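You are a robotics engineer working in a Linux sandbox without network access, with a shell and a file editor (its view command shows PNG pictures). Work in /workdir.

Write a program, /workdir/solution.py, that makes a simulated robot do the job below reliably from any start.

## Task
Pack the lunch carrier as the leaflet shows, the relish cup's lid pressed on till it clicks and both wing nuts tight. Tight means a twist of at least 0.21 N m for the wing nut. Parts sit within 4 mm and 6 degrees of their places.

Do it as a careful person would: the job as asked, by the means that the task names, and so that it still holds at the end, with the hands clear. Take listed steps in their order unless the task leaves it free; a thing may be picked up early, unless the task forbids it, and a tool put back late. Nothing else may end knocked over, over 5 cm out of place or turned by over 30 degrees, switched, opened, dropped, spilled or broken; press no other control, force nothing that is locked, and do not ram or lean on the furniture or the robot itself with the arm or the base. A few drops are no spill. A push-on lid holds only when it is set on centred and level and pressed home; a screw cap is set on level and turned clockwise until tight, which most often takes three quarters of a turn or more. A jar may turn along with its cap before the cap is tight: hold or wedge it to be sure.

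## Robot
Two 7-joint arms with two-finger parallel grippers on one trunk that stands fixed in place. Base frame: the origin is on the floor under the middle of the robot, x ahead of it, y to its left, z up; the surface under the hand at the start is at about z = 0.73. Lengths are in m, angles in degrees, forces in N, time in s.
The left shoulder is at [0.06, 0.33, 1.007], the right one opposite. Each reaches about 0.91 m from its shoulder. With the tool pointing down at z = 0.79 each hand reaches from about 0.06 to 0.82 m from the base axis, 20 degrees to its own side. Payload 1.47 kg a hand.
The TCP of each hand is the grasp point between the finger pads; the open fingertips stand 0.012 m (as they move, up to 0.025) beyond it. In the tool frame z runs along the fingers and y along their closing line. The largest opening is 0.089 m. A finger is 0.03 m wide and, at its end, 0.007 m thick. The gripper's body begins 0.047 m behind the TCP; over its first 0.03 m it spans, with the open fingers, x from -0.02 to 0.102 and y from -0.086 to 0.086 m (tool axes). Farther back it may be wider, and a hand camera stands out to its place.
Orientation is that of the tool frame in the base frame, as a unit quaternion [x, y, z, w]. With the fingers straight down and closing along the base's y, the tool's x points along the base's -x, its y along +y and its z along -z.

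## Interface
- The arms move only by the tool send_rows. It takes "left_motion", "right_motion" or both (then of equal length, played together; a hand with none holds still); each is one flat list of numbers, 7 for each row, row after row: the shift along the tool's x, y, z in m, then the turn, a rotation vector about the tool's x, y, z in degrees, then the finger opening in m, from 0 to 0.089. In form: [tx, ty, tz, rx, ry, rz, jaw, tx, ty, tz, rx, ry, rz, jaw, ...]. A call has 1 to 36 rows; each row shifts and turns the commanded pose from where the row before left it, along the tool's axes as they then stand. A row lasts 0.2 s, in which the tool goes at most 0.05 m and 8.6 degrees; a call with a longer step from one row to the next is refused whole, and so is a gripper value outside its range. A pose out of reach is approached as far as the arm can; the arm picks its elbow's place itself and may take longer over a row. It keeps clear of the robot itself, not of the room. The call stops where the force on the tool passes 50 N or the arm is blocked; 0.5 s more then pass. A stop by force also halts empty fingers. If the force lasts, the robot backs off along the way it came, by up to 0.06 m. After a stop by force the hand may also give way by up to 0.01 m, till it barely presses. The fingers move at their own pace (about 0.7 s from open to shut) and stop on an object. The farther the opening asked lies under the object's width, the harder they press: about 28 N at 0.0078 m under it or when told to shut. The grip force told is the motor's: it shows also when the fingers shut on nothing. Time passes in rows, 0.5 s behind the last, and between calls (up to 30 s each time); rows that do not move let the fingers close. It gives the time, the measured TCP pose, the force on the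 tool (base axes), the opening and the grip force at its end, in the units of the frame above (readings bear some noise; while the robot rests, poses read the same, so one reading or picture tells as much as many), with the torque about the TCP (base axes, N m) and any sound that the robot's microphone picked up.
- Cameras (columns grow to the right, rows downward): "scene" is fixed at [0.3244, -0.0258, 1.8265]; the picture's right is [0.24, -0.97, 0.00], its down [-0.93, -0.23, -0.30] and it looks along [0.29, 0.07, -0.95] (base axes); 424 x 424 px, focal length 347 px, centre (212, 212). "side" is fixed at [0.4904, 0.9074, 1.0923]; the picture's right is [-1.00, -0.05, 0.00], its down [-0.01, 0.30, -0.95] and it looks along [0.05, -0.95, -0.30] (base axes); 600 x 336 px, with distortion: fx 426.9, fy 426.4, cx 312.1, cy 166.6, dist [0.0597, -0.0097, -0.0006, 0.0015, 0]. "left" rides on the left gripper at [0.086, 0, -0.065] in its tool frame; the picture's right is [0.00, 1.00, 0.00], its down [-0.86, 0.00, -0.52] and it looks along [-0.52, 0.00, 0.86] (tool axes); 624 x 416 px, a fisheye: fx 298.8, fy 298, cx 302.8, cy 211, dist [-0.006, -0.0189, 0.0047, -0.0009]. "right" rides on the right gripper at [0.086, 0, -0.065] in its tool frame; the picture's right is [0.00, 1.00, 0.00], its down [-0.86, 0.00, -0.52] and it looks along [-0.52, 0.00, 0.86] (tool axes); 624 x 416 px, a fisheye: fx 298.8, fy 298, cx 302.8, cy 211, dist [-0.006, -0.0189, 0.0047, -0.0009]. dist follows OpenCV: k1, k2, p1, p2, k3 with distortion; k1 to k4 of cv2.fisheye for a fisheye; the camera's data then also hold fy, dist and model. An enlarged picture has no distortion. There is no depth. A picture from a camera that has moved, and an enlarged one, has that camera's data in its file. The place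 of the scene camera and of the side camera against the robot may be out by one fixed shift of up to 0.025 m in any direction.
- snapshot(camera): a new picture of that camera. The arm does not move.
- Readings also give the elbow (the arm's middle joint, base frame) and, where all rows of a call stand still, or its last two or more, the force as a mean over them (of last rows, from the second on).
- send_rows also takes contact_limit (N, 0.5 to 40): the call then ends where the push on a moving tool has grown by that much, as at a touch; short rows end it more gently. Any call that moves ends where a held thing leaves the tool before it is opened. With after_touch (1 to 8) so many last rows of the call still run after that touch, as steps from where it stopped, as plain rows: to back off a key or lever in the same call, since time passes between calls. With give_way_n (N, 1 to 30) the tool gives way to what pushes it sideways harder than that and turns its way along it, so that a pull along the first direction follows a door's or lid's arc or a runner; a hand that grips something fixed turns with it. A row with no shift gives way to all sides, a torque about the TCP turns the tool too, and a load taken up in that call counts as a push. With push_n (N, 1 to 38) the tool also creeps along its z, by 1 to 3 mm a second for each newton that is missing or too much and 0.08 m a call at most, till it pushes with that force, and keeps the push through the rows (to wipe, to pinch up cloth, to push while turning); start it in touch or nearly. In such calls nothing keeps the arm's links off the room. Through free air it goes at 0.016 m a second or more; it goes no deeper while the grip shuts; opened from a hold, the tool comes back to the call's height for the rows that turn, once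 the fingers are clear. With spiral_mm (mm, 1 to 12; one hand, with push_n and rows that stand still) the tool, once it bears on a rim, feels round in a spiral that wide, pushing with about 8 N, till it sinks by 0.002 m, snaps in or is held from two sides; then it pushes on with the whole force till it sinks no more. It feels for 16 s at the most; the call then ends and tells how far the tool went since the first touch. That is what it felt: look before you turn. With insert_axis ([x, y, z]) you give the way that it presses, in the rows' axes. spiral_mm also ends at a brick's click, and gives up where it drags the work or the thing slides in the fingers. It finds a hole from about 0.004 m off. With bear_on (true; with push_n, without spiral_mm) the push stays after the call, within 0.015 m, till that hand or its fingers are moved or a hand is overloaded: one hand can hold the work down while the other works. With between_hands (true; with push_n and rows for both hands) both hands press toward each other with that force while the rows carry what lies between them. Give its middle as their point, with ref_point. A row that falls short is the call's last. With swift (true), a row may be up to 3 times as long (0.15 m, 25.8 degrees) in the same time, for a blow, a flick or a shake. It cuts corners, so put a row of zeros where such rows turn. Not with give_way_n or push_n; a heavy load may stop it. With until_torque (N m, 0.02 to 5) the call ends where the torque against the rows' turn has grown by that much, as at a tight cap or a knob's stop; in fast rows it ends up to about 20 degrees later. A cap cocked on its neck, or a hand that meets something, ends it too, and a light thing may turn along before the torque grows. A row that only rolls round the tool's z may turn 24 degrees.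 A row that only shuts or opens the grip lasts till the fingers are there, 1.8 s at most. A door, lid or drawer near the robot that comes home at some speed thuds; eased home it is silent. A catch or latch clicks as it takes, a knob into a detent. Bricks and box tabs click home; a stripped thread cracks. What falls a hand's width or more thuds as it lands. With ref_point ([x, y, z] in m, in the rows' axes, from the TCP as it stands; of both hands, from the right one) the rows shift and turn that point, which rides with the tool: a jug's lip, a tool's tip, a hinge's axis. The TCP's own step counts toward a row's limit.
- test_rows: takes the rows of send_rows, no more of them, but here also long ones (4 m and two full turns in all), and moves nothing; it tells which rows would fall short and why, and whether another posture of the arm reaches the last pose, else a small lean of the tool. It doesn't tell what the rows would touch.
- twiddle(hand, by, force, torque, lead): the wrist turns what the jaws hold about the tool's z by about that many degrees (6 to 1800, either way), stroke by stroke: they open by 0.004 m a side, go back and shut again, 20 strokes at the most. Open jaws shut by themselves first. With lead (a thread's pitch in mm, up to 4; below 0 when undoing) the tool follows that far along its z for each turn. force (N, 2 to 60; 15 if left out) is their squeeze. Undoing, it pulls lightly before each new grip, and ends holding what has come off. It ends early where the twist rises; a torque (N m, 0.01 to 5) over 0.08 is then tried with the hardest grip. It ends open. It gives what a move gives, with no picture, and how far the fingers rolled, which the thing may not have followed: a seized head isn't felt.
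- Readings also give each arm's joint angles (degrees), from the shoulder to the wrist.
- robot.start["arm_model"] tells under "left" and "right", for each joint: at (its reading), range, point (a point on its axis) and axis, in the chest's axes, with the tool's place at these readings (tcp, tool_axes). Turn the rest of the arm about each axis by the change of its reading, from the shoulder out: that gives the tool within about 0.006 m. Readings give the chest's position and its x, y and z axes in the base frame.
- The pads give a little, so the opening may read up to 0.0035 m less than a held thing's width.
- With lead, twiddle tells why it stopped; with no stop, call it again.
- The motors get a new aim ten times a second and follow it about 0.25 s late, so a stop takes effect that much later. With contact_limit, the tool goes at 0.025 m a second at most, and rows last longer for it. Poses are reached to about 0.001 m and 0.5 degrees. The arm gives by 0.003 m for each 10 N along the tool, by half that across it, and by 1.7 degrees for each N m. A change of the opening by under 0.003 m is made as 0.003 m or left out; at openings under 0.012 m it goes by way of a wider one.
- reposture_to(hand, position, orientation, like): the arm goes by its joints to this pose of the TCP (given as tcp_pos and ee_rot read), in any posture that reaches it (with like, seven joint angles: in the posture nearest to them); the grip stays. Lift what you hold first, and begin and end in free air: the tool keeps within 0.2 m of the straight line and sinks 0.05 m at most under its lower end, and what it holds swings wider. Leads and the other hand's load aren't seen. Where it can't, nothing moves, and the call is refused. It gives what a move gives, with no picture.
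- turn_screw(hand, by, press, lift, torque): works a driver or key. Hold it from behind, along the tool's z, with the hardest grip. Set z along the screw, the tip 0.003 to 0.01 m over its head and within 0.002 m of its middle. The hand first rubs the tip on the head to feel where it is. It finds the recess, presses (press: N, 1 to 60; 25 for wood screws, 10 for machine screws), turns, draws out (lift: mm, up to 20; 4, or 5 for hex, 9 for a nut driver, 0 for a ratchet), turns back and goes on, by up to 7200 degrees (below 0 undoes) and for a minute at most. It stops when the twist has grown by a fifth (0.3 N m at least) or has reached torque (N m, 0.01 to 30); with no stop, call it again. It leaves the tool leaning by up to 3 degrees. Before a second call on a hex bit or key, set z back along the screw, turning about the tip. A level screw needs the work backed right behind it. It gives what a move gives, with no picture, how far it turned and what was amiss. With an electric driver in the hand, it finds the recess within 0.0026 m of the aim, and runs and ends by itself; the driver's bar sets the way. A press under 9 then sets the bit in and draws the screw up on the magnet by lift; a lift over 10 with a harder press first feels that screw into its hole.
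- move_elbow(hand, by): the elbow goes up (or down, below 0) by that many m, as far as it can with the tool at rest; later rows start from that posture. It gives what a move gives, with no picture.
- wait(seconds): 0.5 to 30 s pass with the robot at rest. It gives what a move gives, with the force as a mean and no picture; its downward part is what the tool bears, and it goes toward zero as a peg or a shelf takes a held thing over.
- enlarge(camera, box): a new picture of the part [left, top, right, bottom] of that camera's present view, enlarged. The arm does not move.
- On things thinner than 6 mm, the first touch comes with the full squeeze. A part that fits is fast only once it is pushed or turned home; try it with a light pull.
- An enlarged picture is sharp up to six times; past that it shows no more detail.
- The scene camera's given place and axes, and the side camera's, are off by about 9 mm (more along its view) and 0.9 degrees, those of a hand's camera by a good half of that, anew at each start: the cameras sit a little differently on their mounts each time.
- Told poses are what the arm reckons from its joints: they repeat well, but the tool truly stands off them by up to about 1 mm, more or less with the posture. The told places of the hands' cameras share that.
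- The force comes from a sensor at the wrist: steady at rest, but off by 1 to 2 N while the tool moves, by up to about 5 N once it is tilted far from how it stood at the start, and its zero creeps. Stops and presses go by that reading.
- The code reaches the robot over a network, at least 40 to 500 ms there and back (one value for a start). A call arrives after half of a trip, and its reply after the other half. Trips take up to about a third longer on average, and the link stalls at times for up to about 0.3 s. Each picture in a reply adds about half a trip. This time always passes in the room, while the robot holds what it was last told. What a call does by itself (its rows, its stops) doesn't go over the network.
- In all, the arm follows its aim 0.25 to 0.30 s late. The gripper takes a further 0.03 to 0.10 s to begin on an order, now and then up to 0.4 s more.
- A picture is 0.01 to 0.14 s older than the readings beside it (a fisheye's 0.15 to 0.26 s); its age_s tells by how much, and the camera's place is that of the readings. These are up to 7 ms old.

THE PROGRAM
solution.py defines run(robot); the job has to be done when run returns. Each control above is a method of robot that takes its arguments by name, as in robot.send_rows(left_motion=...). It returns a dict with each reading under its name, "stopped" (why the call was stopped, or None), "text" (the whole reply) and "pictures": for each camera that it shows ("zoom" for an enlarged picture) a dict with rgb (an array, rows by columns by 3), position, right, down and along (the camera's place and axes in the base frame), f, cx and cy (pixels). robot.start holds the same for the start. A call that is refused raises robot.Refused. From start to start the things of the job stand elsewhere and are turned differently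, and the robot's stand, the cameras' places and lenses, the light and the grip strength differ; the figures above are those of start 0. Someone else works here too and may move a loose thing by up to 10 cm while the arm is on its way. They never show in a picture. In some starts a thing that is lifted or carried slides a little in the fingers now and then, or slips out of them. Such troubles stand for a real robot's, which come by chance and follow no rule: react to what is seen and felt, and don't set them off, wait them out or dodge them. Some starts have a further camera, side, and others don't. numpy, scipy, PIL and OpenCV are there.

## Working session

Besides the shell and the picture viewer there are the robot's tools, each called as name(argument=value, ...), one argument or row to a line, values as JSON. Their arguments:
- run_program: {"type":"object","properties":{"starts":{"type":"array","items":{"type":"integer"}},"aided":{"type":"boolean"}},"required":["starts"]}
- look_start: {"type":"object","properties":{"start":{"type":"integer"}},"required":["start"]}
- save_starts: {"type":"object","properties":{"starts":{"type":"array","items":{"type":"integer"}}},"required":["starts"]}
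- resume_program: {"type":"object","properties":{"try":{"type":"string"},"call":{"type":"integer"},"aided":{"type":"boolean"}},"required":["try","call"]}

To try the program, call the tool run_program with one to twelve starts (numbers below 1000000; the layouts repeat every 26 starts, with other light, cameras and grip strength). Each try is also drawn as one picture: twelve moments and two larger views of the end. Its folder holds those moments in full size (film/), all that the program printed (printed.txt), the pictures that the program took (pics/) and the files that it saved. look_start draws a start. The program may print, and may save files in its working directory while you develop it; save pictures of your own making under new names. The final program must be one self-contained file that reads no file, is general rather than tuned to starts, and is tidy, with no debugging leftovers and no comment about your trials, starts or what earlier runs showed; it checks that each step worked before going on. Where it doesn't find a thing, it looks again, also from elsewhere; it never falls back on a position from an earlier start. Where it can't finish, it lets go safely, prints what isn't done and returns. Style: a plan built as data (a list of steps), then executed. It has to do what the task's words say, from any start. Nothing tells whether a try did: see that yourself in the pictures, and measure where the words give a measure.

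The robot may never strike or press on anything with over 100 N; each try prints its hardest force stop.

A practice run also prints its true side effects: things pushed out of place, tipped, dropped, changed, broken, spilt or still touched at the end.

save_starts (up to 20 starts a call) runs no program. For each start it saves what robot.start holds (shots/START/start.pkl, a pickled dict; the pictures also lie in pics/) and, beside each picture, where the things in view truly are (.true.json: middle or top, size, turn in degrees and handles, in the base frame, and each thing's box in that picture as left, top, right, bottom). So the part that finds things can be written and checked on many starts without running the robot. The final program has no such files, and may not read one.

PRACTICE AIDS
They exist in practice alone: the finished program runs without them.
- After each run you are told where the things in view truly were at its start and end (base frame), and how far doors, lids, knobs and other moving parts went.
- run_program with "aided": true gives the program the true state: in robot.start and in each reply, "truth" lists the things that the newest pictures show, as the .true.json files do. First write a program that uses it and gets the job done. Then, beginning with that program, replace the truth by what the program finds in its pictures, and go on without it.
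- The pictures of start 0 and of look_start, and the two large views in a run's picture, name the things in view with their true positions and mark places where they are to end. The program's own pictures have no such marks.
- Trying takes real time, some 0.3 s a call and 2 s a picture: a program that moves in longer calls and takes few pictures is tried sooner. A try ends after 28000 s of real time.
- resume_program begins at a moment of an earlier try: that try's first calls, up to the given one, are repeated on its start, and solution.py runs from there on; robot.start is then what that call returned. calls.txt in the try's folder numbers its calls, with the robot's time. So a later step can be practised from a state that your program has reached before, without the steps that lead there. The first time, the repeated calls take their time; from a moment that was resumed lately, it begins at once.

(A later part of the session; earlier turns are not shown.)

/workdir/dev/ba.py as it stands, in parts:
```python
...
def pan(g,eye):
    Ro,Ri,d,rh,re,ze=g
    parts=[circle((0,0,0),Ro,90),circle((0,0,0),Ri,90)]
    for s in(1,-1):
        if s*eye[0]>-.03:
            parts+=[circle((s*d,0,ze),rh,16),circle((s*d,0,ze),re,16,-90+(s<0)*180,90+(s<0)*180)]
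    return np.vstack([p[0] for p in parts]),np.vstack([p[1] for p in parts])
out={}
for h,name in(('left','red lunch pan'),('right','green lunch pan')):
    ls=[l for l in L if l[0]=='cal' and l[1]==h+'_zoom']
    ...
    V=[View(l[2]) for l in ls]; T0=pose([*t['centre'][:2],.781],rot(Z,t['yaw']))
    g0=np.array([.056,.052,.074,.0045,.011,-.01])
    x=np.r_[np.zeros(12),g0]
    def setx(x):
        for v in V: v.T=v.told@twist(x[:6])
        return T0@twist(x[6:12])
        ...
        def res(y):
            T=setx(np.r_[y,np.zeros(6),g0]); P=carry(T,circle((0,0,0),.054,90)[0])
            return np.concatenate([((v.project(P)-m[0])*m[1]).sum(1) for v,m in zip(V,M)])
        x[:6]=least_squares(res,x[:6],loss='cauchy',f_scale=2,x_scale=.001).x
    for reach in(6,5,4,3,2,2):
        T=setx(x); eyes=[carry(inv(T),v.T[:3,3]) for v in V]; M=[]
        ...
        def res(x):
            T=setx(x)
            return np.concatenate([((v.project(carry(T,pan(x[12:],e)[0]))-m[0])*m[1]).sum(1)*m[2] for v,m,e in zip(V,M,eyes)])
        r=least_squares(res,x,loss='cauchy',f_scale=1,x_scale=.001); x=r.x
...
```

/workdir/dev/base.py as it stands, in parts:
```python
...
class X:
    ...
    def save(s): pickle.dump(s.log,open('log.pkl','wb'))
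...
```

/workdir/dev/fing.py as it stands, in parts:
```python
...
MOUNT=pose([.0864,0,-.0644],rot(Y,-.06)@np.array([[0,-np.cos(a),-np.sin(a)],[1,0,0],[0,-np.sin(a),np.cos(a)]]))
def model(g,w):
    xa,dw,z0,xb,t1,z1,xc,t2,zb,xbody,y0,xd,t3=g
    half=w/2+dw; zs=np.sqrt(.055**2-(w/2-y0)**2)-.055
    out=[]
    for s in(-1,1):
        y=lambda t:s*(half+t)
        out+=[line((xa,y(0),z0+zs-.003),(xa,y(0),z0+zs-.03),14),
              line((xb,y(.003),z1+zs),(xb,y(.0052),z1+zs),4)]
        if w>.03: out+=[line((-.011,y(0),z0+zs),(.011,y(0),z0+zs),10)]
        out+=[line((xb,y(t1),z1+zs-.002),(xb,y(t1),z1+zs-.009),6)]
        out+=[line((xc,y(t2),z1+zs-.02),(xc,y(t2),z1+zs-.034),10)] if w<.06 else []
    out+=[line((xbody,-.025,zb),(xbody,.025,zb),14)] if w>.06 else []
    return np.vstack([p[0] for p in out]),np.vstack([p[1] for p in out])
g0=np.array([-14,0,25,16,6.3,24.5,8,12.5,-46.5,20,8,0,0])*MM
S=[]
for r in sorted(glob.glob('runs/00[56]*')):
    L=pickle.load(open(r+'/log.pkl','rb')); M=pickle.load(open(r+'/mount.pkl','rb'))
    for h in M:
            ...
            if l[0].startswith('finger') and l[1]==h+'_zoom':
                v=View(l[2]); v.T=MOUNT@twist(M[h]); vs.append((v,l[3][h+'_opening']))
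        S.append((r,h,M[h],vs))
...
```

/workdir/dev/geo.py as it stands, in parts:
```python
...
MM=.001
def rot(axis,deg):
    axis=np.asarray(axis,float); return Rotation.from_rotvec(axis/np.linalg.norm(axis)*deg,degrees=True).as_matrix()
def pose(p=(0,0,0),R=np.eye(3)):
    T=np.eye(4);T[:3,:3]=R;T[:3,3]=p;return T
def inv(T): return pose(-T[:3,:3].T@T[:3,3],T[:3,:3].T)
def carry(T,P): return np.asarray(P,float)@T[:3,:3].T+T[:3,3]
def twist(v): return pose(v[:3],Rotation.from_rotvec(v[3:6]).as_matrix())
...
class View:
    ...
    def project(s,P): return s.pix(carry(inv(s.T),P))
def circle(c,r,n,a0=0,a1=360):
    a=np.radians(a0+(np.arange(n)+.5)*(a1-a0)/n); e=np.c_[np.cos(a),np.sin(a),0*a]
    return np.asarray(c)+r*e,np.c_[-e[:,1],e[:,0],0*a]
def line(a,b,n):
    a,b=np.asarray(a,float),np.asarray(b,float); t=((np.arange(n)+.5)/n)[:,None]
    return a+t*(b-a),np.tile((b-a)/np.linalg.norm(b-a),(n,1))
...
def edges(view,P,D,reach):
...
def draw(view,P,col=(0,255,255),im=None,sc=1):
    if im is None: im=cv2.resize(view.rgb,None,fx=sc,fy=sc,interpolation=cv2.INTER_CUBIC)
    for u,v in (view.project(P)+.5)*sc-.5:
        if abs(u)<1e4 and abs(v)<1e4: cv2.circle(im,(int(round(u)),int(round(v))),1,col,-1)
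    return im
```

View /tmp/m.png

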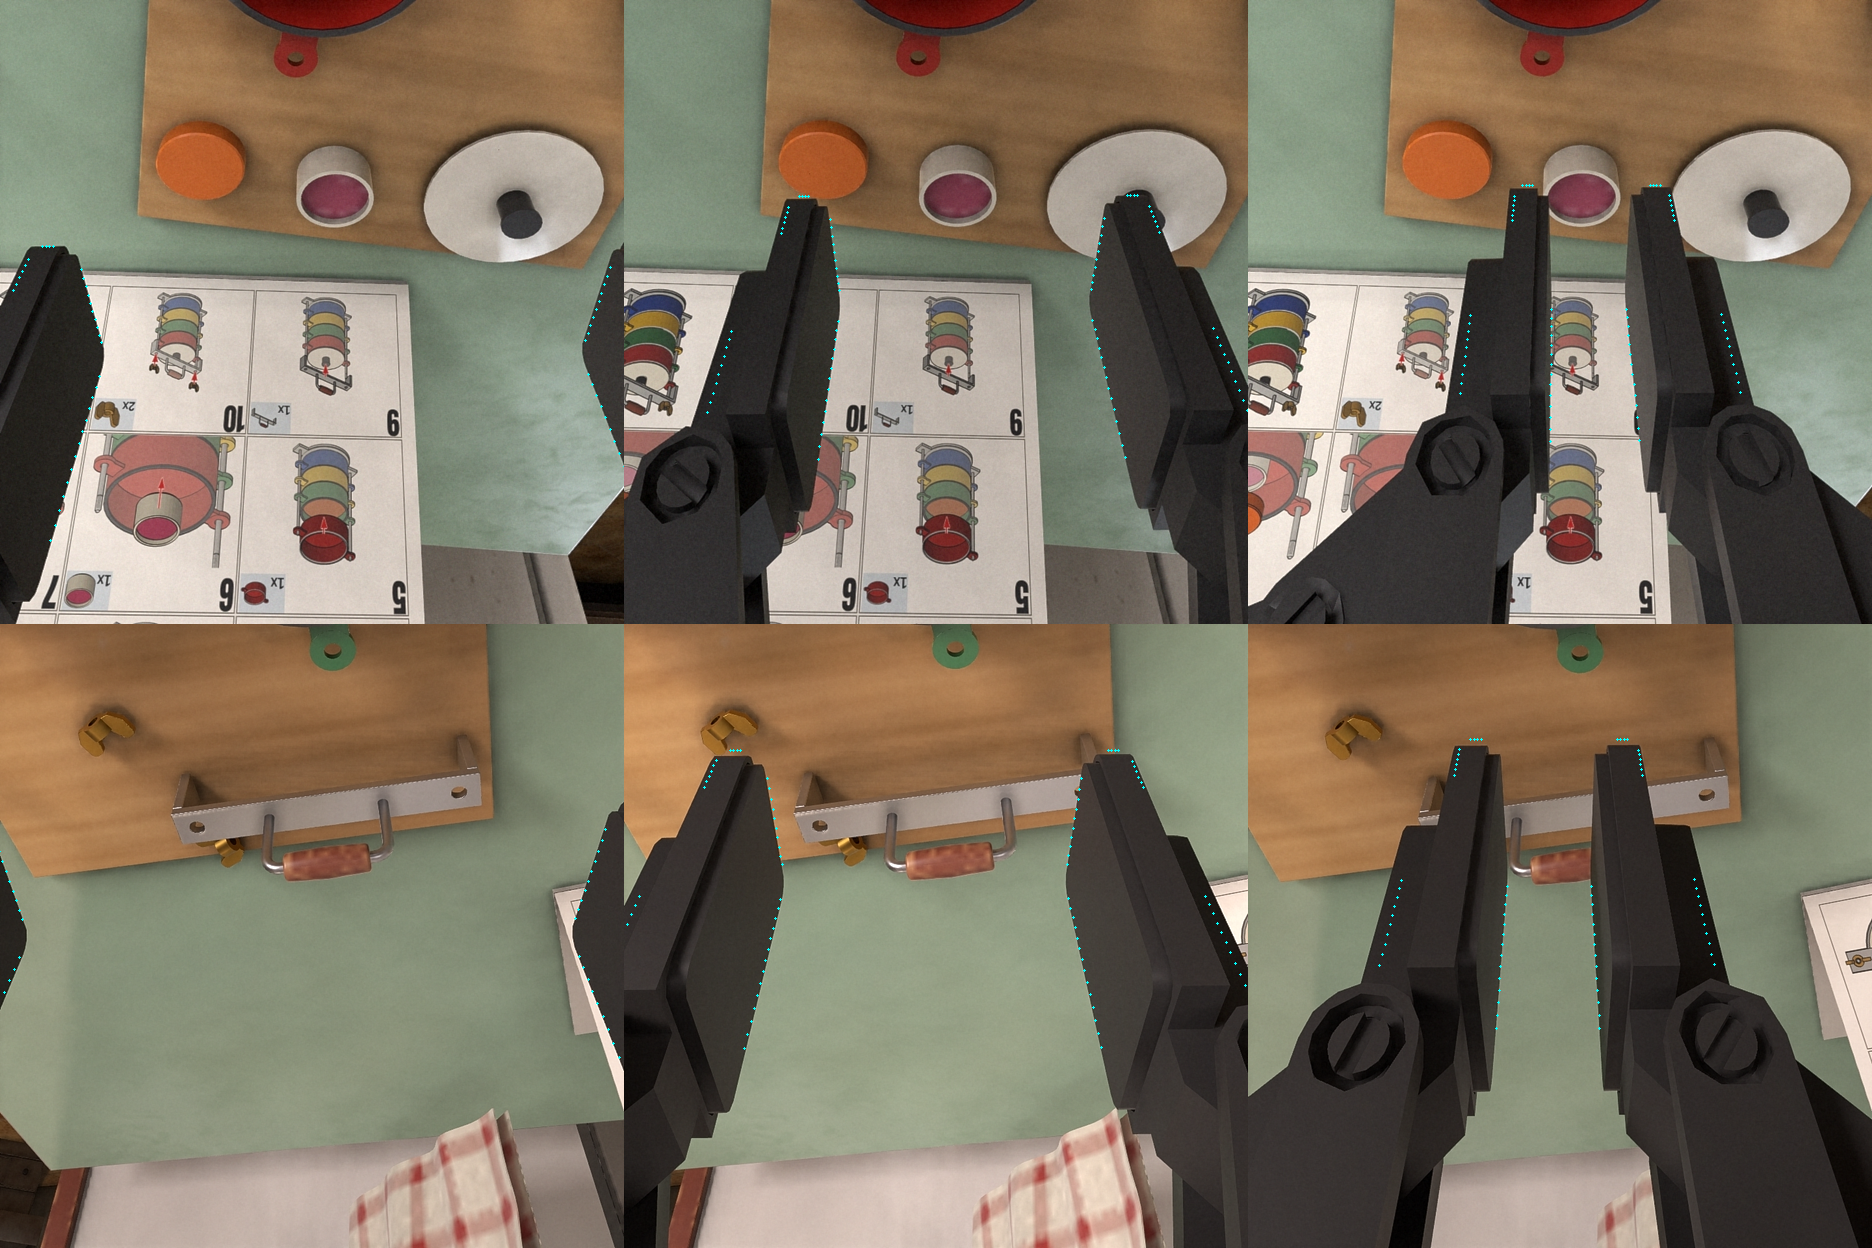

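```bash
cd /workdir; python3 - <<'E'
s=open('dev/ba.py').read()
s=s.replace("""    for reach in(6,5,4,3,2,2):""","""    def sc(a):
        T=setx(np.r_[x[:11],np.radians(a)]); n=0
        for v in V:
            P,D=pan(g0,carry(inv(T),v.T[:3,3])); P=carry(T,P[180:]); m=edges(v,P,D[180:]@T[:3,:3].T,4); n+=(m[2]&(np.linalg.norm(m[0]-v.project(P),axis=1)<2)).sum()
        return n
    x[11]=np.radians(max(np.arange(-4,4.1,.5),key=sc))
    for reach in(6,5,4,3,2,2,2):""").replace("g0=np.array([.056,.052,.074,.0045,.011,-.01])","g0=np.array([.056,.0521,.074,.0041,.011,-.0075])")
s=s.replace("""            T=setx(np.r_[y,np.zeros(6),g0]); P=""","""            T=setx(np.r_[y,np.zeros(3),g0]); P=""").replace("return np.concatenate([((v.project(P)-m[0])*m[1]).sum(1) for v,m in zip(V,M)])","return np.concatenate([((v.project(P)-m[0])*m[1]).sum(1) for v,m in zip(V,M)]+[y[6:9]*1000])").replace("x[:6]=least_squares(res,x[:6],","x[:9]=least_squares(res,x[:9],")
s=s.replace("for v,m,e in zip(V,M,eyes)])","for v,m,e in zip(V,M,eyes)]+[(x[12:15]-g0[:3])*1e5])")
open('dev/ba.py','w').write(s)
E
for r in runs/00[56]_*; do python3 dev/ba.py $r | grep mount; done
cat > dev/fing2.py <<'E'
from fing import *
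g=g0.copy(); g[4]=.0068; g[7]=.0145
for reach in(10,8,5,4,3):
    Ms=[[edges(v,*model(g,w),reach) for v,w in vs] for r,h,m,vs in S]
    def res(g): return np.concatenate([((v.project(model(g,w)[0])-m[0])*m[1]).sum(1)*m[2] for s,M in zip(S,Ms) for (v,w),m in zip(s[3],M)]+[(g-g0)*100])
    r=least_squares(res,g,loss='cauchy',f_scale=2,x_scale=.001); g=r.x; print((g*1000).round(2),np.median(abs(r.fun)))
def fit(g,vs,m0):
    x=m0.copy()
    for reach in(8,4,3,2):
        for v,w in vs: v.T=MOUNT@twist(x)
        M=[edges(v,*model(g,w),reach) for v,w in vs]
        def res(x):
            for v,w in vs: v.T=MOUNT@twist(x)
            return np.concatenate([((v.project(model(g,w)[0])-m[0])*m[1]).sum(1)*m[2] for (v,w),m in zip(vs,M)]+[np.degrees(x[3:])/.45])
        r=least_squares(res,x,loss='cauchy',f_scale=1,x_scale=.001); x=r.x
    return x,np.median(abs(r.fun))
E=[]
for r,h,m,vs in S:
    x,md=fit(g,vs,m); D=MOUNT@twist(x)@inv(MOUNT@twist(m))
    e=np.r_[(carry(D,[0,0,.025])-[0,0,.025])*1000,Rotation.from_matrix(D[:3,:3]).as_rotvec(degrees=True)]; E.append(e)
    print(r,h,e.round(2),md.round(2),[w for v,w in vs])
print(np.mean(E,0).round(2),np.std(E,0).round(2))
E
python3 dev/fing2.py
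```

```text
left mount [ 1.23  3.41 -3.77] [ 0.216 -0.003  0.656] pan [-1.24 -1.22 -2.61] [-0.07  0.2  -0.39] geo [56.09 52.1  74.    4.07 10.93 -7.3 ] med 0.315010852988496
right mount [ 1.12  1.23 -7.16] [-0.247  0.062  0.024] pan [ 0.23  0.21 -1.26] [-0.09  0.07 -0.38] geo [56.   52.1  74.    4.1  10.91 -7.48] med 0.22973315594627092
left mount [ -5.6  -11.2   -3.33] [0.482 0.075 0.213] pan [-0.44 -0.8  -2.22] [-0.13  0.03 -0.03] geo [56.   52.1  74.    4.08 10.95 -7.43] med 0.2394378893349916
right mount [ 0.55  2.49 11.57] [ 0.155  0.699 -0.182] pan [-0.17 -0.88 -0.6 ] [-0.03 -0.05  0.51] geo [56.01 52.1  74.    4.12 10.97 -7.55] med 0.28330173014917376
left mount [ -0.37   0.1  -14.69] [-0.091 -0.281 -0.454] pan [-0.72  0.64 -1.71] [0.07 0.24 0.71] geo [56.   52.1  74.    4.05 10.94 -7.33] med 0.22877624035541824
right mount [-1.66 -3.35 -1.62] [-0.023  0.878 -0.214] pan [-0.79  0.23 -0.16] [ 0.24  0.06 -0.01] geo [56.   52.1  74.    4.06 10.95 -7.56] med 0.25936655596186686
left mount [-1.45  2.61 13.56] [-0.156 -0.304  0.436] pan [ 1.22 -1.31 -1.15] [-0.36 -0.05 -0.68] geo [56.   52.02 74.    4.09 10.9  -7.25] med 0.3416222349965416
right mount [ 1.34  0.34 -4.73] [ 0.159  0.224 -0.528] pan [-0.05  0.38 -0.11] [-0.27  0.09  0.84] geo [56.   52.1  74.    4.05 10.9  -7.53] med 0.27301584897297765
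left mount [ 1.52 -1.89  9.21] [-0.816  0.29  -0.477] pan [ 0.15  0.91 -1.37] [-0.05  0.09  0.39] geo [56.   52.1  74.    4.11 10.94 -7.48] med 0.22260672042193136
right mount [ 0.54  0.61 -0.79] [ 0.206 -0.377  0.806] pan [-0.97  0.12 -0.87] [-0.17  0.08 -1.24] geo [56.   52.17 74.    4.08 10.94 -7.53] med 0.2820181547823122
left mount [ 1.55  1.86 -8.6 ] [0.044 0.331 0.662] pan [ 0.68 -0.05 -1.56] [-0.07 -0.02 -0.51] geo [56.01 52.1  74.    4.07 10.93 -7.26] med 0.19507213856805766
right mount [-1.58  1.24 -0.16] [-0.033 -0.229  0.634] pan [ 0.09 -0.09 -0.59] [ 0.11 -0.06 -0.32] geo [56.   52.1  74.    4.1  10.91 -7.48] med 0.22367071357980245
[-14.43   0.03  24.28  15.8    7.1   23.46   7.84  14.07 -48.77  26.49   8.93   0.     0.  ] 0.5730590870414827
[-14.45   0.03  24.29  15.78   7.11  23.48   7.77  14.09 -49.01  27.09   8.91   0.     0.  ] 0.5780120371173104
[-14.51   0.04  24.29  15.74   7.11  23.53   7.71  14.1  -48.95  26.94   8.93   0.     0.  ] 0.5421972760574847
[-14.49   0.03  24.27  15.74   7.12  23.51   7.74  14.09 -48.95  26.94   8.93   0.     0.  ] 0.511145089203932
[-14.46   0.02  24.18  15.74   7.12  23.47   7.7   14.11 -49.    27.08   9.02   0.     0.  ] 0.45933710328266997
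runs/005_start0 left [-0.11 -0.19 -0.04 -0.07  0.   -0.41] 0.15 [0.0884, 0.0595, 0.0296, 0.0116]
runs/005_start0 right [-0.07  0.03  0.18  0.07 -0.   -0.35] 0.14 [0.0887, 0.0598, 0.0299, 0.0119]
runs/006_start13 left [-0.03  0.15 -0.69 -0.03  0.07  0.34] 0.23 [0.0888, 0.05, 0.0149]
runs/006_start13 right [ 0.23  0.16 -0.21  0.09 -0.06  0.53] 0.1 [0.0888, 0.05, 0.0149]
runs/006_start14 left [-0.45 -0.13  1.92 -0.04  1.6   0.7 ] 0.36 [0.0888, 0.0499, 0.0149]
runs/006_start14 right [0.02 0.06 0.39 0.08 0.03 0.06] 0.14 [0.0888, 0.0499, 0.0149]
runs/006_start18 left [-0.28  0.43 -0.71  0.09  0.28 -0.52] 0.16 [0.0889, 0.0499, 0.0148]
runs/006_start18 right [0.08 0.27 0.34 0.13 0.07 0.78] 0.09 [0.0889, 0.0499, 0.0148]
runs/006_start22 left [-0.01  0.03 -0.09  0.05  0.28  0.38] 0.21 [0.0887, 0.05, 0.0148]
runs/006_start22 right [-0.    0.27  0.31  0.16  0.08 -1.17] 0.27 [0.0887, 0.05, 0.0148]
runs/006_start8 left [-0.09  0.12 -0.09  0.06 -0.12 -0.51] 0.29 [0.0887, 0.05, 0.0148]
runs/006_start8 right [ 0.04 -0.1   0.04  0.02  0.1  -0.18] 0.21 [0.0887, 0.05, 0.0148]
[-0.06  0.09  0.11  0.05  0.19 -0.03] [0.17 0.17 0.64 0.07 0.44 0.57]
```

```bash
cd /workdir; cat > dev/fing3.py <<'E'
from fing import *
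g=np.array([-14.46,0.02,24.18,15.74,7.12,23.47,7.7,14.11,-49.,27.08,9.02,0,0])*MM
xs=np.array([s[2] for s in S])
def setv(xs):
    for x,s in zip(xs,S):
        for v,w in s[3]: v.T=MOUNT@twist(x)
def diff(x,m):
    D=MOUNT@twist(x)@inv(MOUNT@twist(m)); return np.r_[(carry(D,[0,0,.1])-[0,0,.1])*1000,Rotation.from_matrix(D[:3,:3]).as_rotvec(degrees=True)]
for reach in(8,5,4,3):
    setv(xs); Ms=[[edges(v,*model(g,w),reach) for v,w in vs] for r,h,m,vs in S]
    def res(p):
        g=p[:13]; xs=p[13:].reshape(-1,6); setv(xs)
        return np.concatenate([((v.project(model(g,w)[0])-m[0])*m[1]).sum(1)*m[2] for s,M in zip(S,Ms) for (v,w),m in zip(s[3],M)]+[(g-g0)*30]+[diff(x,s[2])/[.2,.2,.8,.15,.15,1] for x,s in zip(xs,S)])
    r=least_squares(res,np.r_[g,xs.ravel()],loss='cauchy',f_scale=1,x_scale=.001,max_nfev=8); g=r.x[:13]; xs=r.x[13:].reshape(-1,6); print((g*1000).round(2),np.median(abs(r.fun)))
for x,s in zip(xs,S): print(s[0],s[1],diff(x,s[2]).round(2))
setv(xs)
pickle.dump((g,xs),open('/tmp/fing.pkl','wb'))
ims=[]
for k in(4,9):
    ims.append(np.hstack([draw(v,model(g,w)[0]) for v,w in S[k][3]]))
Image.fromarray(np.vstack(ims)).resize((1500,1000)).save('/tmp/m.png')
for k in (4,9):
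  for (v,w),m in zip(S[k][3],Ms[k]): print((((v.project(model(g,w)[0])-m[0])*m[1]).sum(1)*m[2]).round(1)[::3])
E
python3 dev/fing3.py
```

```text
[-14.27   0.03  24.32  15.86   7.06  23.45   7.87  14.03 -48.98  27.14   8.88   0.    -0.  ] 0.3121145200578075
[-14.41   0.05  24.3   15.88   7.04  23.4    7.79  14.05 -50.35  30.78   8.9    0.     0.  ] 0.16489070827548424
[-14.58   0.05  24.3   15.8    7.02  23.34   7.64  14.04 -53.45  39.27   8.88  -0.     0.  ] 0.15220908661845314
[-14.58   0.05  24.32  15.8    7.02  23.34   7.65  14.04 -54.02  40.83   8.88   0.     0.  ] 0.14346774392706574
runs/005_start0 left [-0.   -0.07 -0.09 -0.08  0.11 -0.41]
runs/005_start0 right [-0.05 -0.02  0.15  0.04  0.06 -0.37]
runs/006_start13 left [-0.    0.15 -0.71 -0.    0.08  0.37]
runs/006_start13 right [ 0.11  0.06 -0.21  0.08 -0.03  0.53]
runs/006_start14 left [-0.06 -0.06  2.06 -0.05  0.67  0.71]
runs/006_start14 right [ 0.01 -0.02  0.37  0.06  0.05  0.05]
runs/006_start18 left [-0.03  0.27 -0.7   0.11  0.26 -0.51]
runs/006_start18 right [0.6  0.11 0.27 0.13 0.38 0.78]
runs/006_start22 left [-0.01 -0.01 -0.1   0.03  0.11  0.37]
runs/006_start22 right [ 0.02  0.05  0.29  0.16  0.09 -1.18]
runs/006_start8 left [-0.69  0.04 -0.07  0.06 -0.32 -0.51]
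runs/006_start8 right [ 0.02 -0.12  0.03  0.02  0.07 -0.18]
[ 0.3  0.1 -0.1 -0.3 -0.4 -0.3  0.1 -0.1 -0.2 -0.4  0.3  0.3 -0.1  0.1  0.3  0.4  0.2  0.2 -0.1  0.1  0.2 -0.8 -0.   1.6 -0.8 -0.5 -0.   0. ]
[ 0.1  0.  -0.2 -0.1 -0.2  0.   0.1  0.1 -0.1 -0.   0.2  0.2 -0.2 -0.1 -0.1 -0.2 -0.1  0.   0.1  0.2 -0.2 -0.  -0.   0.1 -0.4 -0.4 -0.2 -0.2  0.   0.2]
[ 0.1  0.1  0.1  0.   0.3  0.1  0.2 -0.1 -0.2 -0.2 -0.1 -0.1 -0.3 -0.1  0.  -0.   0.1  0.1 -0.2  0.3  0.2  0.2  0.4]
[ 0.2  0.2  0.2  0.3  0.3  0.3 -0.4 -0.2 -0.3 -0.2 -0.   0.  -0.1 -0.5 -0.4 -0.3 -0.2 -0.   0.3  0.2  0.3 -0.   0.  -0.  -0.  -0.  -0.  -0. ]
[-0.3 -0.4 -0.4 -0.4 -0.5  0.2  0.5  0.4  0.5  0.5 -0.2 -0.2 -0.1 -0.2 -0.1  0.2  0.3  0.3  0.4  0.4 -0.  -0.3 -0.4 -0.4  0.4  0.4  0.5  0.5  0.2  0. ]
[ 0.3  0.4  0.1  0.2  0.2 -0.1  0.1  0.1  0.   0.   0.   0.1 -0.4 -0.3 -0.2 -0.2  0.2  0.2 -0.2 -0.   0.  -0.1 -0.2]
```

View /tmp/m.png

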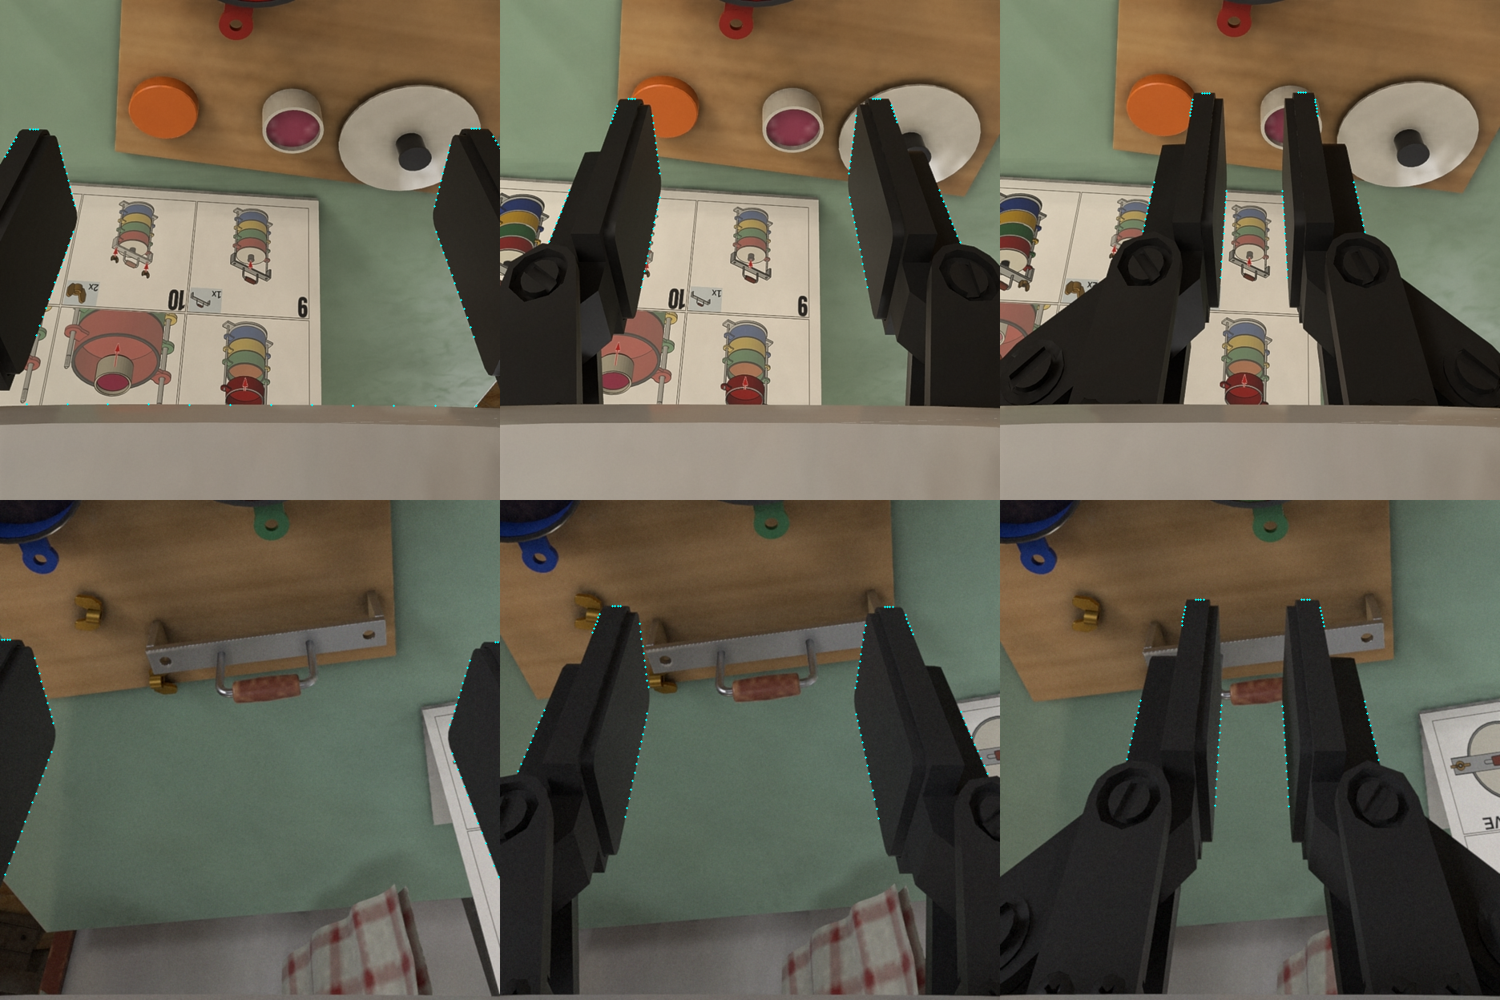

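```bash
cd /workdir; python3 - <<'E'
s=open('dev/fing.py').read()
s=s.replace("    out+=[line((xbody,-.025,zb),(xbody,.025,zb),14)] if w>.06 else []\n","")
s=s.replace("line((xc,y(t2),z1+zs-.02),(xc,y(t2),z1+zs-.034),10)]","line((xc,y(t2),z1+zs-.015),(xc,y(t2),z1+zs-.034),12),line((xc,y(.0115),zb+zs),(xc,y(.0135),zb+zs),4)]")
s=s.replace("-46.5,20,8","13,20,8").replace("z0+zs-.03),14)","z0+zs-.033),16)")
open('dev/fing.py','w').write(s)
s=open('dev/fing3.py').read()
s=s.replace("g=np.array([-14.46,0.02,24.18,15.74,7.12,23.47,7.7,14.11,-49.,27.08,9.02,0,0])","g=np.array([-14.58,0.05,24.32,15.8,7.02,23.34,7.65,14.04,12.5,27.08,8.88,0,0])").replace("for reach in(8,5,4,3):","for reach in(8,8,5,4,3):")
s=s[:s.index("for k in (4,9):\n  for")]
open('dev/fing3.py','w').write(s)
s=open('dev/fing2.py').read()
i=s.index("g=g0.copy()");j=s.index("def fit")
s=s[:i]+"g,xs=pickle.load(open('/tmp/fing.pkl','rb'))\n"+s[j:]
open('dev/fing2.py','w').write(s)
E
python3 dev/fing3.py;python3 dev/fing2.py
```

```text
[-14.28   0.05  24.22  15.96   7.02  23.3    7.86  14.04  13.82  27.08   8.82  -0.     0.  ] 0.3374800062500115
[-14.43   0.04  24.21  15.9    7.02  23.22   7.76  14.04  14.27  27.07   8.89  -0.     0.  ] 0.2158991546155661
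[-14.59   0.05  24.3   15.79   7.01  23.31   7.59  14.05  14.43  20.     8.9   -0.    -0.  ] 0.15980005216199905
[-14.6    0.05  24.3   15.8    7.01  23.3    7.58  14.05  14.44  20.     8.91  -0.     0.  ] 0.15697517175157932
[-14.6    0.05  24.29  15.79   7.01  23.3    7.58  14.06  14.43  20.     8.91  -0.     0.  ] 0.15742029627589463
runs/005_start0 left [ 0.   -0.08 -0.07 -0.08  0.13 -0.4 ]
runs/005_start0 right [-0.01 -0.04  0.18  0.05  0.09 -0.4 ]
runs/006_start13 left [-0.03  0.15 -0.79 -0.01  0.09  0.39]
runs/006_start13 right [ 0.08  0.03 -0.21  0.09 -0.03  0.5 ]
runs/006_start14 left [-1.1  -0.05  2.12 -0.06  0.09  0.71]
runs/006_start14 right [-0.   -0.04  0.35  0.07  0.06  0.03]
runs/006_start18 left [-0.01  0.31 -0.69  0.08  0.28 -0.48]
runs/006_start18 right [0.03 0.1  0.35 0.13 0.05 0.77]
runs/006_start22 left [-0.02 -0.01 -0.15  0.03  0.12  0.38]
runs/006_start22 right [ 0.01  0.03  0.29  0.17  0.09 -1.19]
runs/006_start8 left [ 0.    0.07 -0.11  0.04  0.09 -0.5 ]
runs/006_start8 right [-0.01 -0.15  0.04  0.03  0.06 -0.21]
runs/005_start0 left [-0.09 -0.19 -0.07 -0.07  0.29 -0.41] 0.13 [0.0884, 0.0595, 0.0296, 0.0116]
runs/005_start0 right [-0.05  0.02  0.16  0.09  0.3  -0.37] 0.1 [0.0887, 0.0598, 0.0299, 0.0119]
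runs/006_start13 left [-0.13  0.14 -0.79 -0.02  0.14  0.38] 0.2 [0.0888, 0.05, 0.0149]
runs/006_start13 right [ 0.14  0.15 -0.21  0.1   0.02  0.51] 0.12 [0.0888, 0.05, 0.0149]
runs/006_start14 left [-1.21 -0.12  2.12 -0.06  0.14  0.71] 0.1 [0.0888, 0.0499, 0.0149]
runs/006_start14 right [-0.05  0.05  0.35  0.09  0.15  0.04] 0.1 [0.0888, 0.0499, 0.0149]
runs/006_start18 left [-0.35  0.43 -0.69  0.08  0.38 -0.48] 0.13 [0.0889, 0.0499, 0.0148]
runs/006_start18 right [0.   0.27 0.34 0.13 0.16 0.76] 0.2 [0.0889, 0.0499, 0.0148]
runs/006_start22 left [-0.1   0.04 -0.14  0.03  0.34  0.38] 0.21 [0.0887, 0.05, 0.0148]
runs/006_start22 right [-0.07  0.26  0.28  0.17  0.18 -1.18] 0.25 [0.0887, 0.05, 0.0148]
runs/006_start8 left [-0.07  0.12 -0.12  0.04  0.17 -0.5 ] 0.21 [0.0887, 0.05, 0.0148]
runs/006_start8 right [-0.06 -0.11  0.03  0.05  0.13 -0.2 ] 0.24 [0.0887, 0.05, 0.0148]
[-0.17  0.09  0.11  0.05  0.2  -0.03] [0.33 0.17 0.7  0.07 0.1  0.57]
```

```bash
cd /workdir; cat > dev/fing4.py <<'E'
from fing import *
g,xs=pickle.load(open('/tmp/fing.pkl','rb'))
def pan(eye):
    parts=[circle((0,0,0),.056,90),circle((0,0,0),.0521,90)]
    for s in(1,-1):
        if s*eye[0]>-.03: parts+=[circle((s*.074,0,-.0075),.0041,16),circle((s*.074,0,-.0075),.01095,16,-90+(s<0)*180,90+(s<0)*180)]
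    return np.vstack([p[0] for p in parts]),np.vstack([p[1] for p in parts])
for k in(4,5,6):
  r,h,m,vs=S[k]; L=pickle.load(open(r+'/log.pkl','rb')); name={'left':'red','right':'green'}[h]+' lunch pan'
  ls=[l for l in L if l[0]=='cal' and l[1]==h+'_zoom']; t=[t for l in ls for t in l[4] if t['name']==name][0]
  T0=pose([*t['centre'][:2],.779],rot(Z,t['yaw']))
  for mm in(xs[k],m):
    E=[]
    for l in ls:
        v=View(l[2],twist(mm)); x=np.zeros(6); P,D=pan(carry(inv(T0),v.T[:3,3]))
        for reach in(5,5,4,3,2):
            T=T0@twist(x); M=edges(v,carry(T,P),D@T[:3,:3].T,reach)
            x=least_squares(lambda x:((v.project(carry(T0@twist(x),P))-M[0])*M[1]).sum(1)*M[2],x,loss='cauchy',x_scale=.001).x
        E.append(np.r_[x[:3]*1000,np.degrees(x[3:])])
    print(r,h,np.mean(E,0).round(2),np.std(E,0).round(2))
E
python3 dev/fing4.py
```

```text
runs/006_start14 left [-1.09  0.77 -1.87 -0.09  0.2  -0.04] [0.85 0.59 0.4  0.29 0.12 0.1 ]
runs/006_start14 left [-0.69  0.61  0.22 -0.02  0.23  0.66] [0.13 0.17 0.36 0.28 0.17 0.12]
runs/006_start14 right [-0.77  0.28  1.54  0.16  0.01 -0.06] [0.19 0.19 0.32 0.16 0.13 0.05]
runs/006_start14 right [-0.75  0.23  1.89  0.13  0.01 -0.02] [0.13 0.18 0.32 0.14 0.14 0.05]
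runs/006_start18 left [ 1.23 -1.42  1.4  -0.33 -0.15 -0.16] [0.32 0.33 0.3  0.23 0.33 0.12]
runs/006_start18 left [ 1.16 -1.32  0.72 -0.33 -0.06 -0.63] [0.29 0.17 0.28 0.24 0.25 0.11]
```

```bash
cd /workdir; cat > dev/fing5.py <<'E'
from fing import *
g,xs=pickle.load(open('/tmp/fing.pkl','rb'))
def fit(g,vs,m0):
    x=m0.copy()
    for reach in(8,4,3,2,2):
        for v,w in vs: v.T=MOUNT@twist(x)
        M=[edges(v,*model(g,w),reach) for v,w in vs]
        def res(x):
            for v,w in vs: v.T=MOUNT@twist(x)
            return np.concatenate([((v.project(model(g,w)[0])-m[0])*m[1]).sum(1)*m[2] for (v,w),m in zip(vs,M)]+[np.degrees(x[3:]-m0[3:])/.1])
        r=least_squares(res,x,loss='cauchy',f_scale=1,x_scale=.001); x=r.x
    return x,np.median(abs(r.fun))
for k in(4,5,2,6):
    r,h,m,vs=S[k]; L=pickle.load(open(r+'/log.pkl','rb'))
    print(r,h,(m[:3]*1000).round(2),(xs[k][:3]*1000).round(2))
    for l in L:
        if l[0].startswith('finger') and l[1].startswith(h):
            x,md=fit(g,[(View(l[2]),l[3][h+'_opening'])],xs[k]); print('  ',l[0],l[1],l[2]['f'],l[2]['cx'],l[2]['cy'],(x[:3]*1000).round(2),md.round(2))
E
python3 dev/fing5.py
```

```text
runs/006_start14 left [ -0.37   0.1  -14.69] [  0.58   0.27 -12.29]
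   finger0.089 left 298.8 302.8 211.0 [  0.63   0.38 -12.12] 0.07
   finger0.089 left_zoom 641.0 312.8 39.2 [  0.55   0.28 -12.28] 0.06
   finger0.05 left 298.8 302.8 211.0 [  0.63   0.19 -12.15] 0.09
   finger0.05 left_zoom 641.0 312.8 39.2 [  0.57   0.3  -12.27] 0.11
   finger0.015 left 298.8 302.8 211.0 [  0.66   0.21 -12.51] 0.12
   finger0.015 left_zoom 641.0 312.8 39.2 [  0.61   0.23 -12.38] 0.1
runs/006_start14 right [-1.66 -3.35 -1.62] [-1.43 -3.32 -1.31]
   finger0.089 right 298.8 302.8 211.0 [-1.4  -3.22 -1.08] 0.14
   finger0.089 right_zoom 641.0 312.8 39.2 [-1.44 -3.3  -1.26] 0.05
   finger0.05 right 298.8 302.8 211.0 [-1.35 -3.36 -1.34] 0.13
   finger0.05 right_zoom 641.0 312.8 39.2 [-1.41 -3.29 -1.34] 0.06
   finger0.015 right 298.8 302.8 211.0 [-1.36 -3.44 -1.71] 0.12
   finger0.015 right_zoom 641.0 312.8 39.2 [-1.44 -3.37 -1.51] 0.1
runs/006_start13 left [ -5.6  -11.2   -3.33] [ -4.8  -10.5   -4.01]
   finger0.089 left 298.8 302.8 211.0 [ -4.74 -10.39  -3.67] 0.11
   finger0.089 left_zoom 641.0 312.8 39.2 [ -4.83 -10.49  -3.84] 0.1
   finger0.05 left 298.8 302.8 211.0 [ -4.77 -10.48  -4.05] 0.11
   finger0.05 left_zoom 641.0 312.8 39.2 [ -4.82 -10.48  -4.18] 0.17
   finger0.015 left 298.8 302.8 211.0 [ -4.76 -10.56  -4.37] 0.17
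   finger0.015 left_zoom 641.0 312.8 39.2 [ -4.83 -10.52  -4.25] 0.1
runs/006_start18 left [-1.45  2.61 13.56] [-1.55  3.84 13.05]
   finger0.089 left 298.8 302.8 211.0 [-1.48  3.89 13.12] 0.18
   finger0.089 left_zoom 641.0 312.8 39.2 [-1.52  3.91 12.94] 0.0
   finger0.05 left 298.8 302.8 211.0 [-1.5   3.79 13.21] 0.22
   finger0.05 left_zoom 641.0 312.8 39.2 [-1.54  3.87 13.11] 0.1
   finger0.015 left 298.8 302.8 211.0 [-1.51  3.74 12.96] 0.21
   finger0.015 left_zoom 641.0 312.8 39.2 [-1.55  3.83 13.21] 0.25
```

```bash
cd /workdir; cat > dev/fing6.py <<'E'
from fing import *
g,xs=pickle.load(open('/tmp/fing.pkl','rb'))
def pan(eye):
    parts=[circle((0,0,0),.056,90),circle((0,0,0),.0521,90)]
    for s in(1,-1):
        if s*eye[0]>-.03: parts+=[circle((s*.074,0,-.0075),.0041,16),circle((s*.074,0,-.0075),.01095,16,-90+(s<0)*180,90+(s<0)*180)]
    return np.vstack([p[0] for p in parts]),np.vstack([p[1] for p in parts])
for k in range(12):
    r,h,m,vs=S[k]; L=pickle.load(open(r+'/log.pkl','rb')); name={'left':'red','right':'green'}[h]+' lunch pan'
    ls=[l for l in L if l[0]=='cal' and l[1]==h+'_zoom']; t=[t for l in ls for t in l[4] if t['name']==name][0]
    T0=pose([*t['centre'][:2],.779],rot(Z,t['yaw'])); V=[]
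    for l in ls:
        v=View(l[2],twist(xs[k])); x=np.zeros(6); P,D=pan(carry(inv(T0),v.T[:3,3]))
        for reach in(5,5,4,3,2):
            T=T0@twist(x); M=edges(v,carry(T,P),D@T[:3,:3].T,reach)
            x=least_squares(lambda x:((v.project(carry(T0@twist(x),P))-M[0])*M[1]).sum(1)*M[2],x,loss='cauchy',x_scale=.001).x
        V.append((v,P,M,v.f.copy()))
    F=[]
    for v,w in vs:
        v.T=MOUNT@twist(xs[k]); F.append((v,model(g,w)[0],edges(v,*model(g,w),3),v.f.copy()))
    for free in(0,1):
      def res(p):
        o=[]
        for i,(v,P,M,f) in enumerate(V):
            v.T=v.told@twist(p[:6]); v.f=f*(1+free*p[12]); o.append(((v.project(carry(T0@twist(p[6:12]),P)+p[13+3*i:16+3*i])-M[0])*M[1]).sum(1)*M[2])
        for v,P,M,f in F:
            v.T=MOUNT@twist(p[:6]); v.f=f*(1+free*p[12]); o.append(((v.project(P)-M[0])*M[1]).sum(1)*M[2])
        return np.concatenate(o+[p[13:]/.0002])
      q=least_squares(res,np.r_[xs[k],np.zeros(7+36)],loss='soft_l1',x_scale=.001,max_nfev=15); p=q.x
      print(r,h,free,(p[:3]*1000).round(2),(p[6:9]*1000).round(2),round(p[12]*100,2),round(q.cost),(p[13:].std()*1000).round(2))
E
python3 dev/fing6.py
```

```text
runs/005_start0 left 0 [ 0.37  3.71 -3.76] [-1.16 -1.2  -0.39] 1.78 174 0.23
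runs/005_start0 left 1 [ 0.37  3.73 -3.83] [-1.16 -1.2  -0.44] 0.06 174 0.23
runs/005_start0 right 0 [ 0.63  1.41 -6.97] [0.22 0.21 0.53] -10.51 270 0.13
runs/005_start0 right 1 [ 0.63  1.38 -6.86] [0.22 0.21 0.6 ] -0.09 269 0.13
runs/006_start13 left 0 [ -4.72 -10.49  -4.01] [-0.43 -0.79  0.56] 0.94 178 0.19
runs/006_start13 left 1 [ -4.72 -10.45  -4.2 ] [-0.44 -0.79  0.41] 0.14 177 0.19
runs/006_start13 right 0 [ 1.42  2.42 11.36] [-0.14 -0.9   1.65] 0.36 231 0.15
runs/006_start13 right 1 [ 1.42  2.45 11.25] [-0.14 -0.9   1.56] 0.1 231 0.15
runs/006_start14 left 0 [  0.53   0.75 -12.53] [-0.98  0.68 -1.9 ] -5.77 218 0.39
runs/006_start14 left 1 [  0.53   0.53 -11.69] [-0.93  0.65 -1.28] -0.64 216 0.37
runs/006_start14 right 0 [-1.58 -3.38 -1.29] [-0.79  0.23  1.51] 2.62 213 0.19
runs/006_start14 right 1 [-1.58 -3.39 -1.24] [-0.79  0.23  1.55] -0.04 213 0.19
runs/006_start18 left 0 [-1.41  3.65 13.11] [ 1.24 -1.33  1.34] 0.74 310 0.23
runs/006_start18 left 1 [-1.41  3.58 13.37] [ 1.26 -1.34  1.58] -0.25 310 0.23
runs/006_start18 right 0 [ 2.98  0.3  -4.4 ] [-0.06  0.36  1.5 ] 1.2 230 0.16
runs/006_start18 right 1 [ 2.98  0.28 -4.33] [-0.06  0.36  1.55] -0.05 230 0.16
runs/006_start22 left 0 [ 2.12 -1.48  9.13] [0.18 0.92 0.78] 1.98 227 0.14
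runs/006_start22 left 1 [ 2.12 -1.48  9.12] [0.18 0.92 0.77] 0.01 227 0.14
runs/006_start22 right 0 [-0.86  0.68 -0.5 ] [-0.95  0.09  0.8 ] -0.44 310 0.22
runs/006_start22 right 1 [-0.86  0.73 -0.68] [-0.96  0.09  0.66] 0.15 310 0.21
runs/006_start8 left 0 [ 0.97  2.12 -8.66] [ 0.68 -0.05  0.54] -1.74 175 0.15
runs/006_start8 left 1 [ 0.97  2.11 -8.65] [ 0.68 -0.05  0.55] -0.01 175 0.15
runs/006_start8 right 0 [-2.1   1.42 -0.1 ] [ 0.1  -0.09  1.28] -2.15 212 0.13
runs/006_start8 right 1 [-2.1   1.41 -0.07] [ 0.1  -0.09  1.31] -0.03 212 0.13
```

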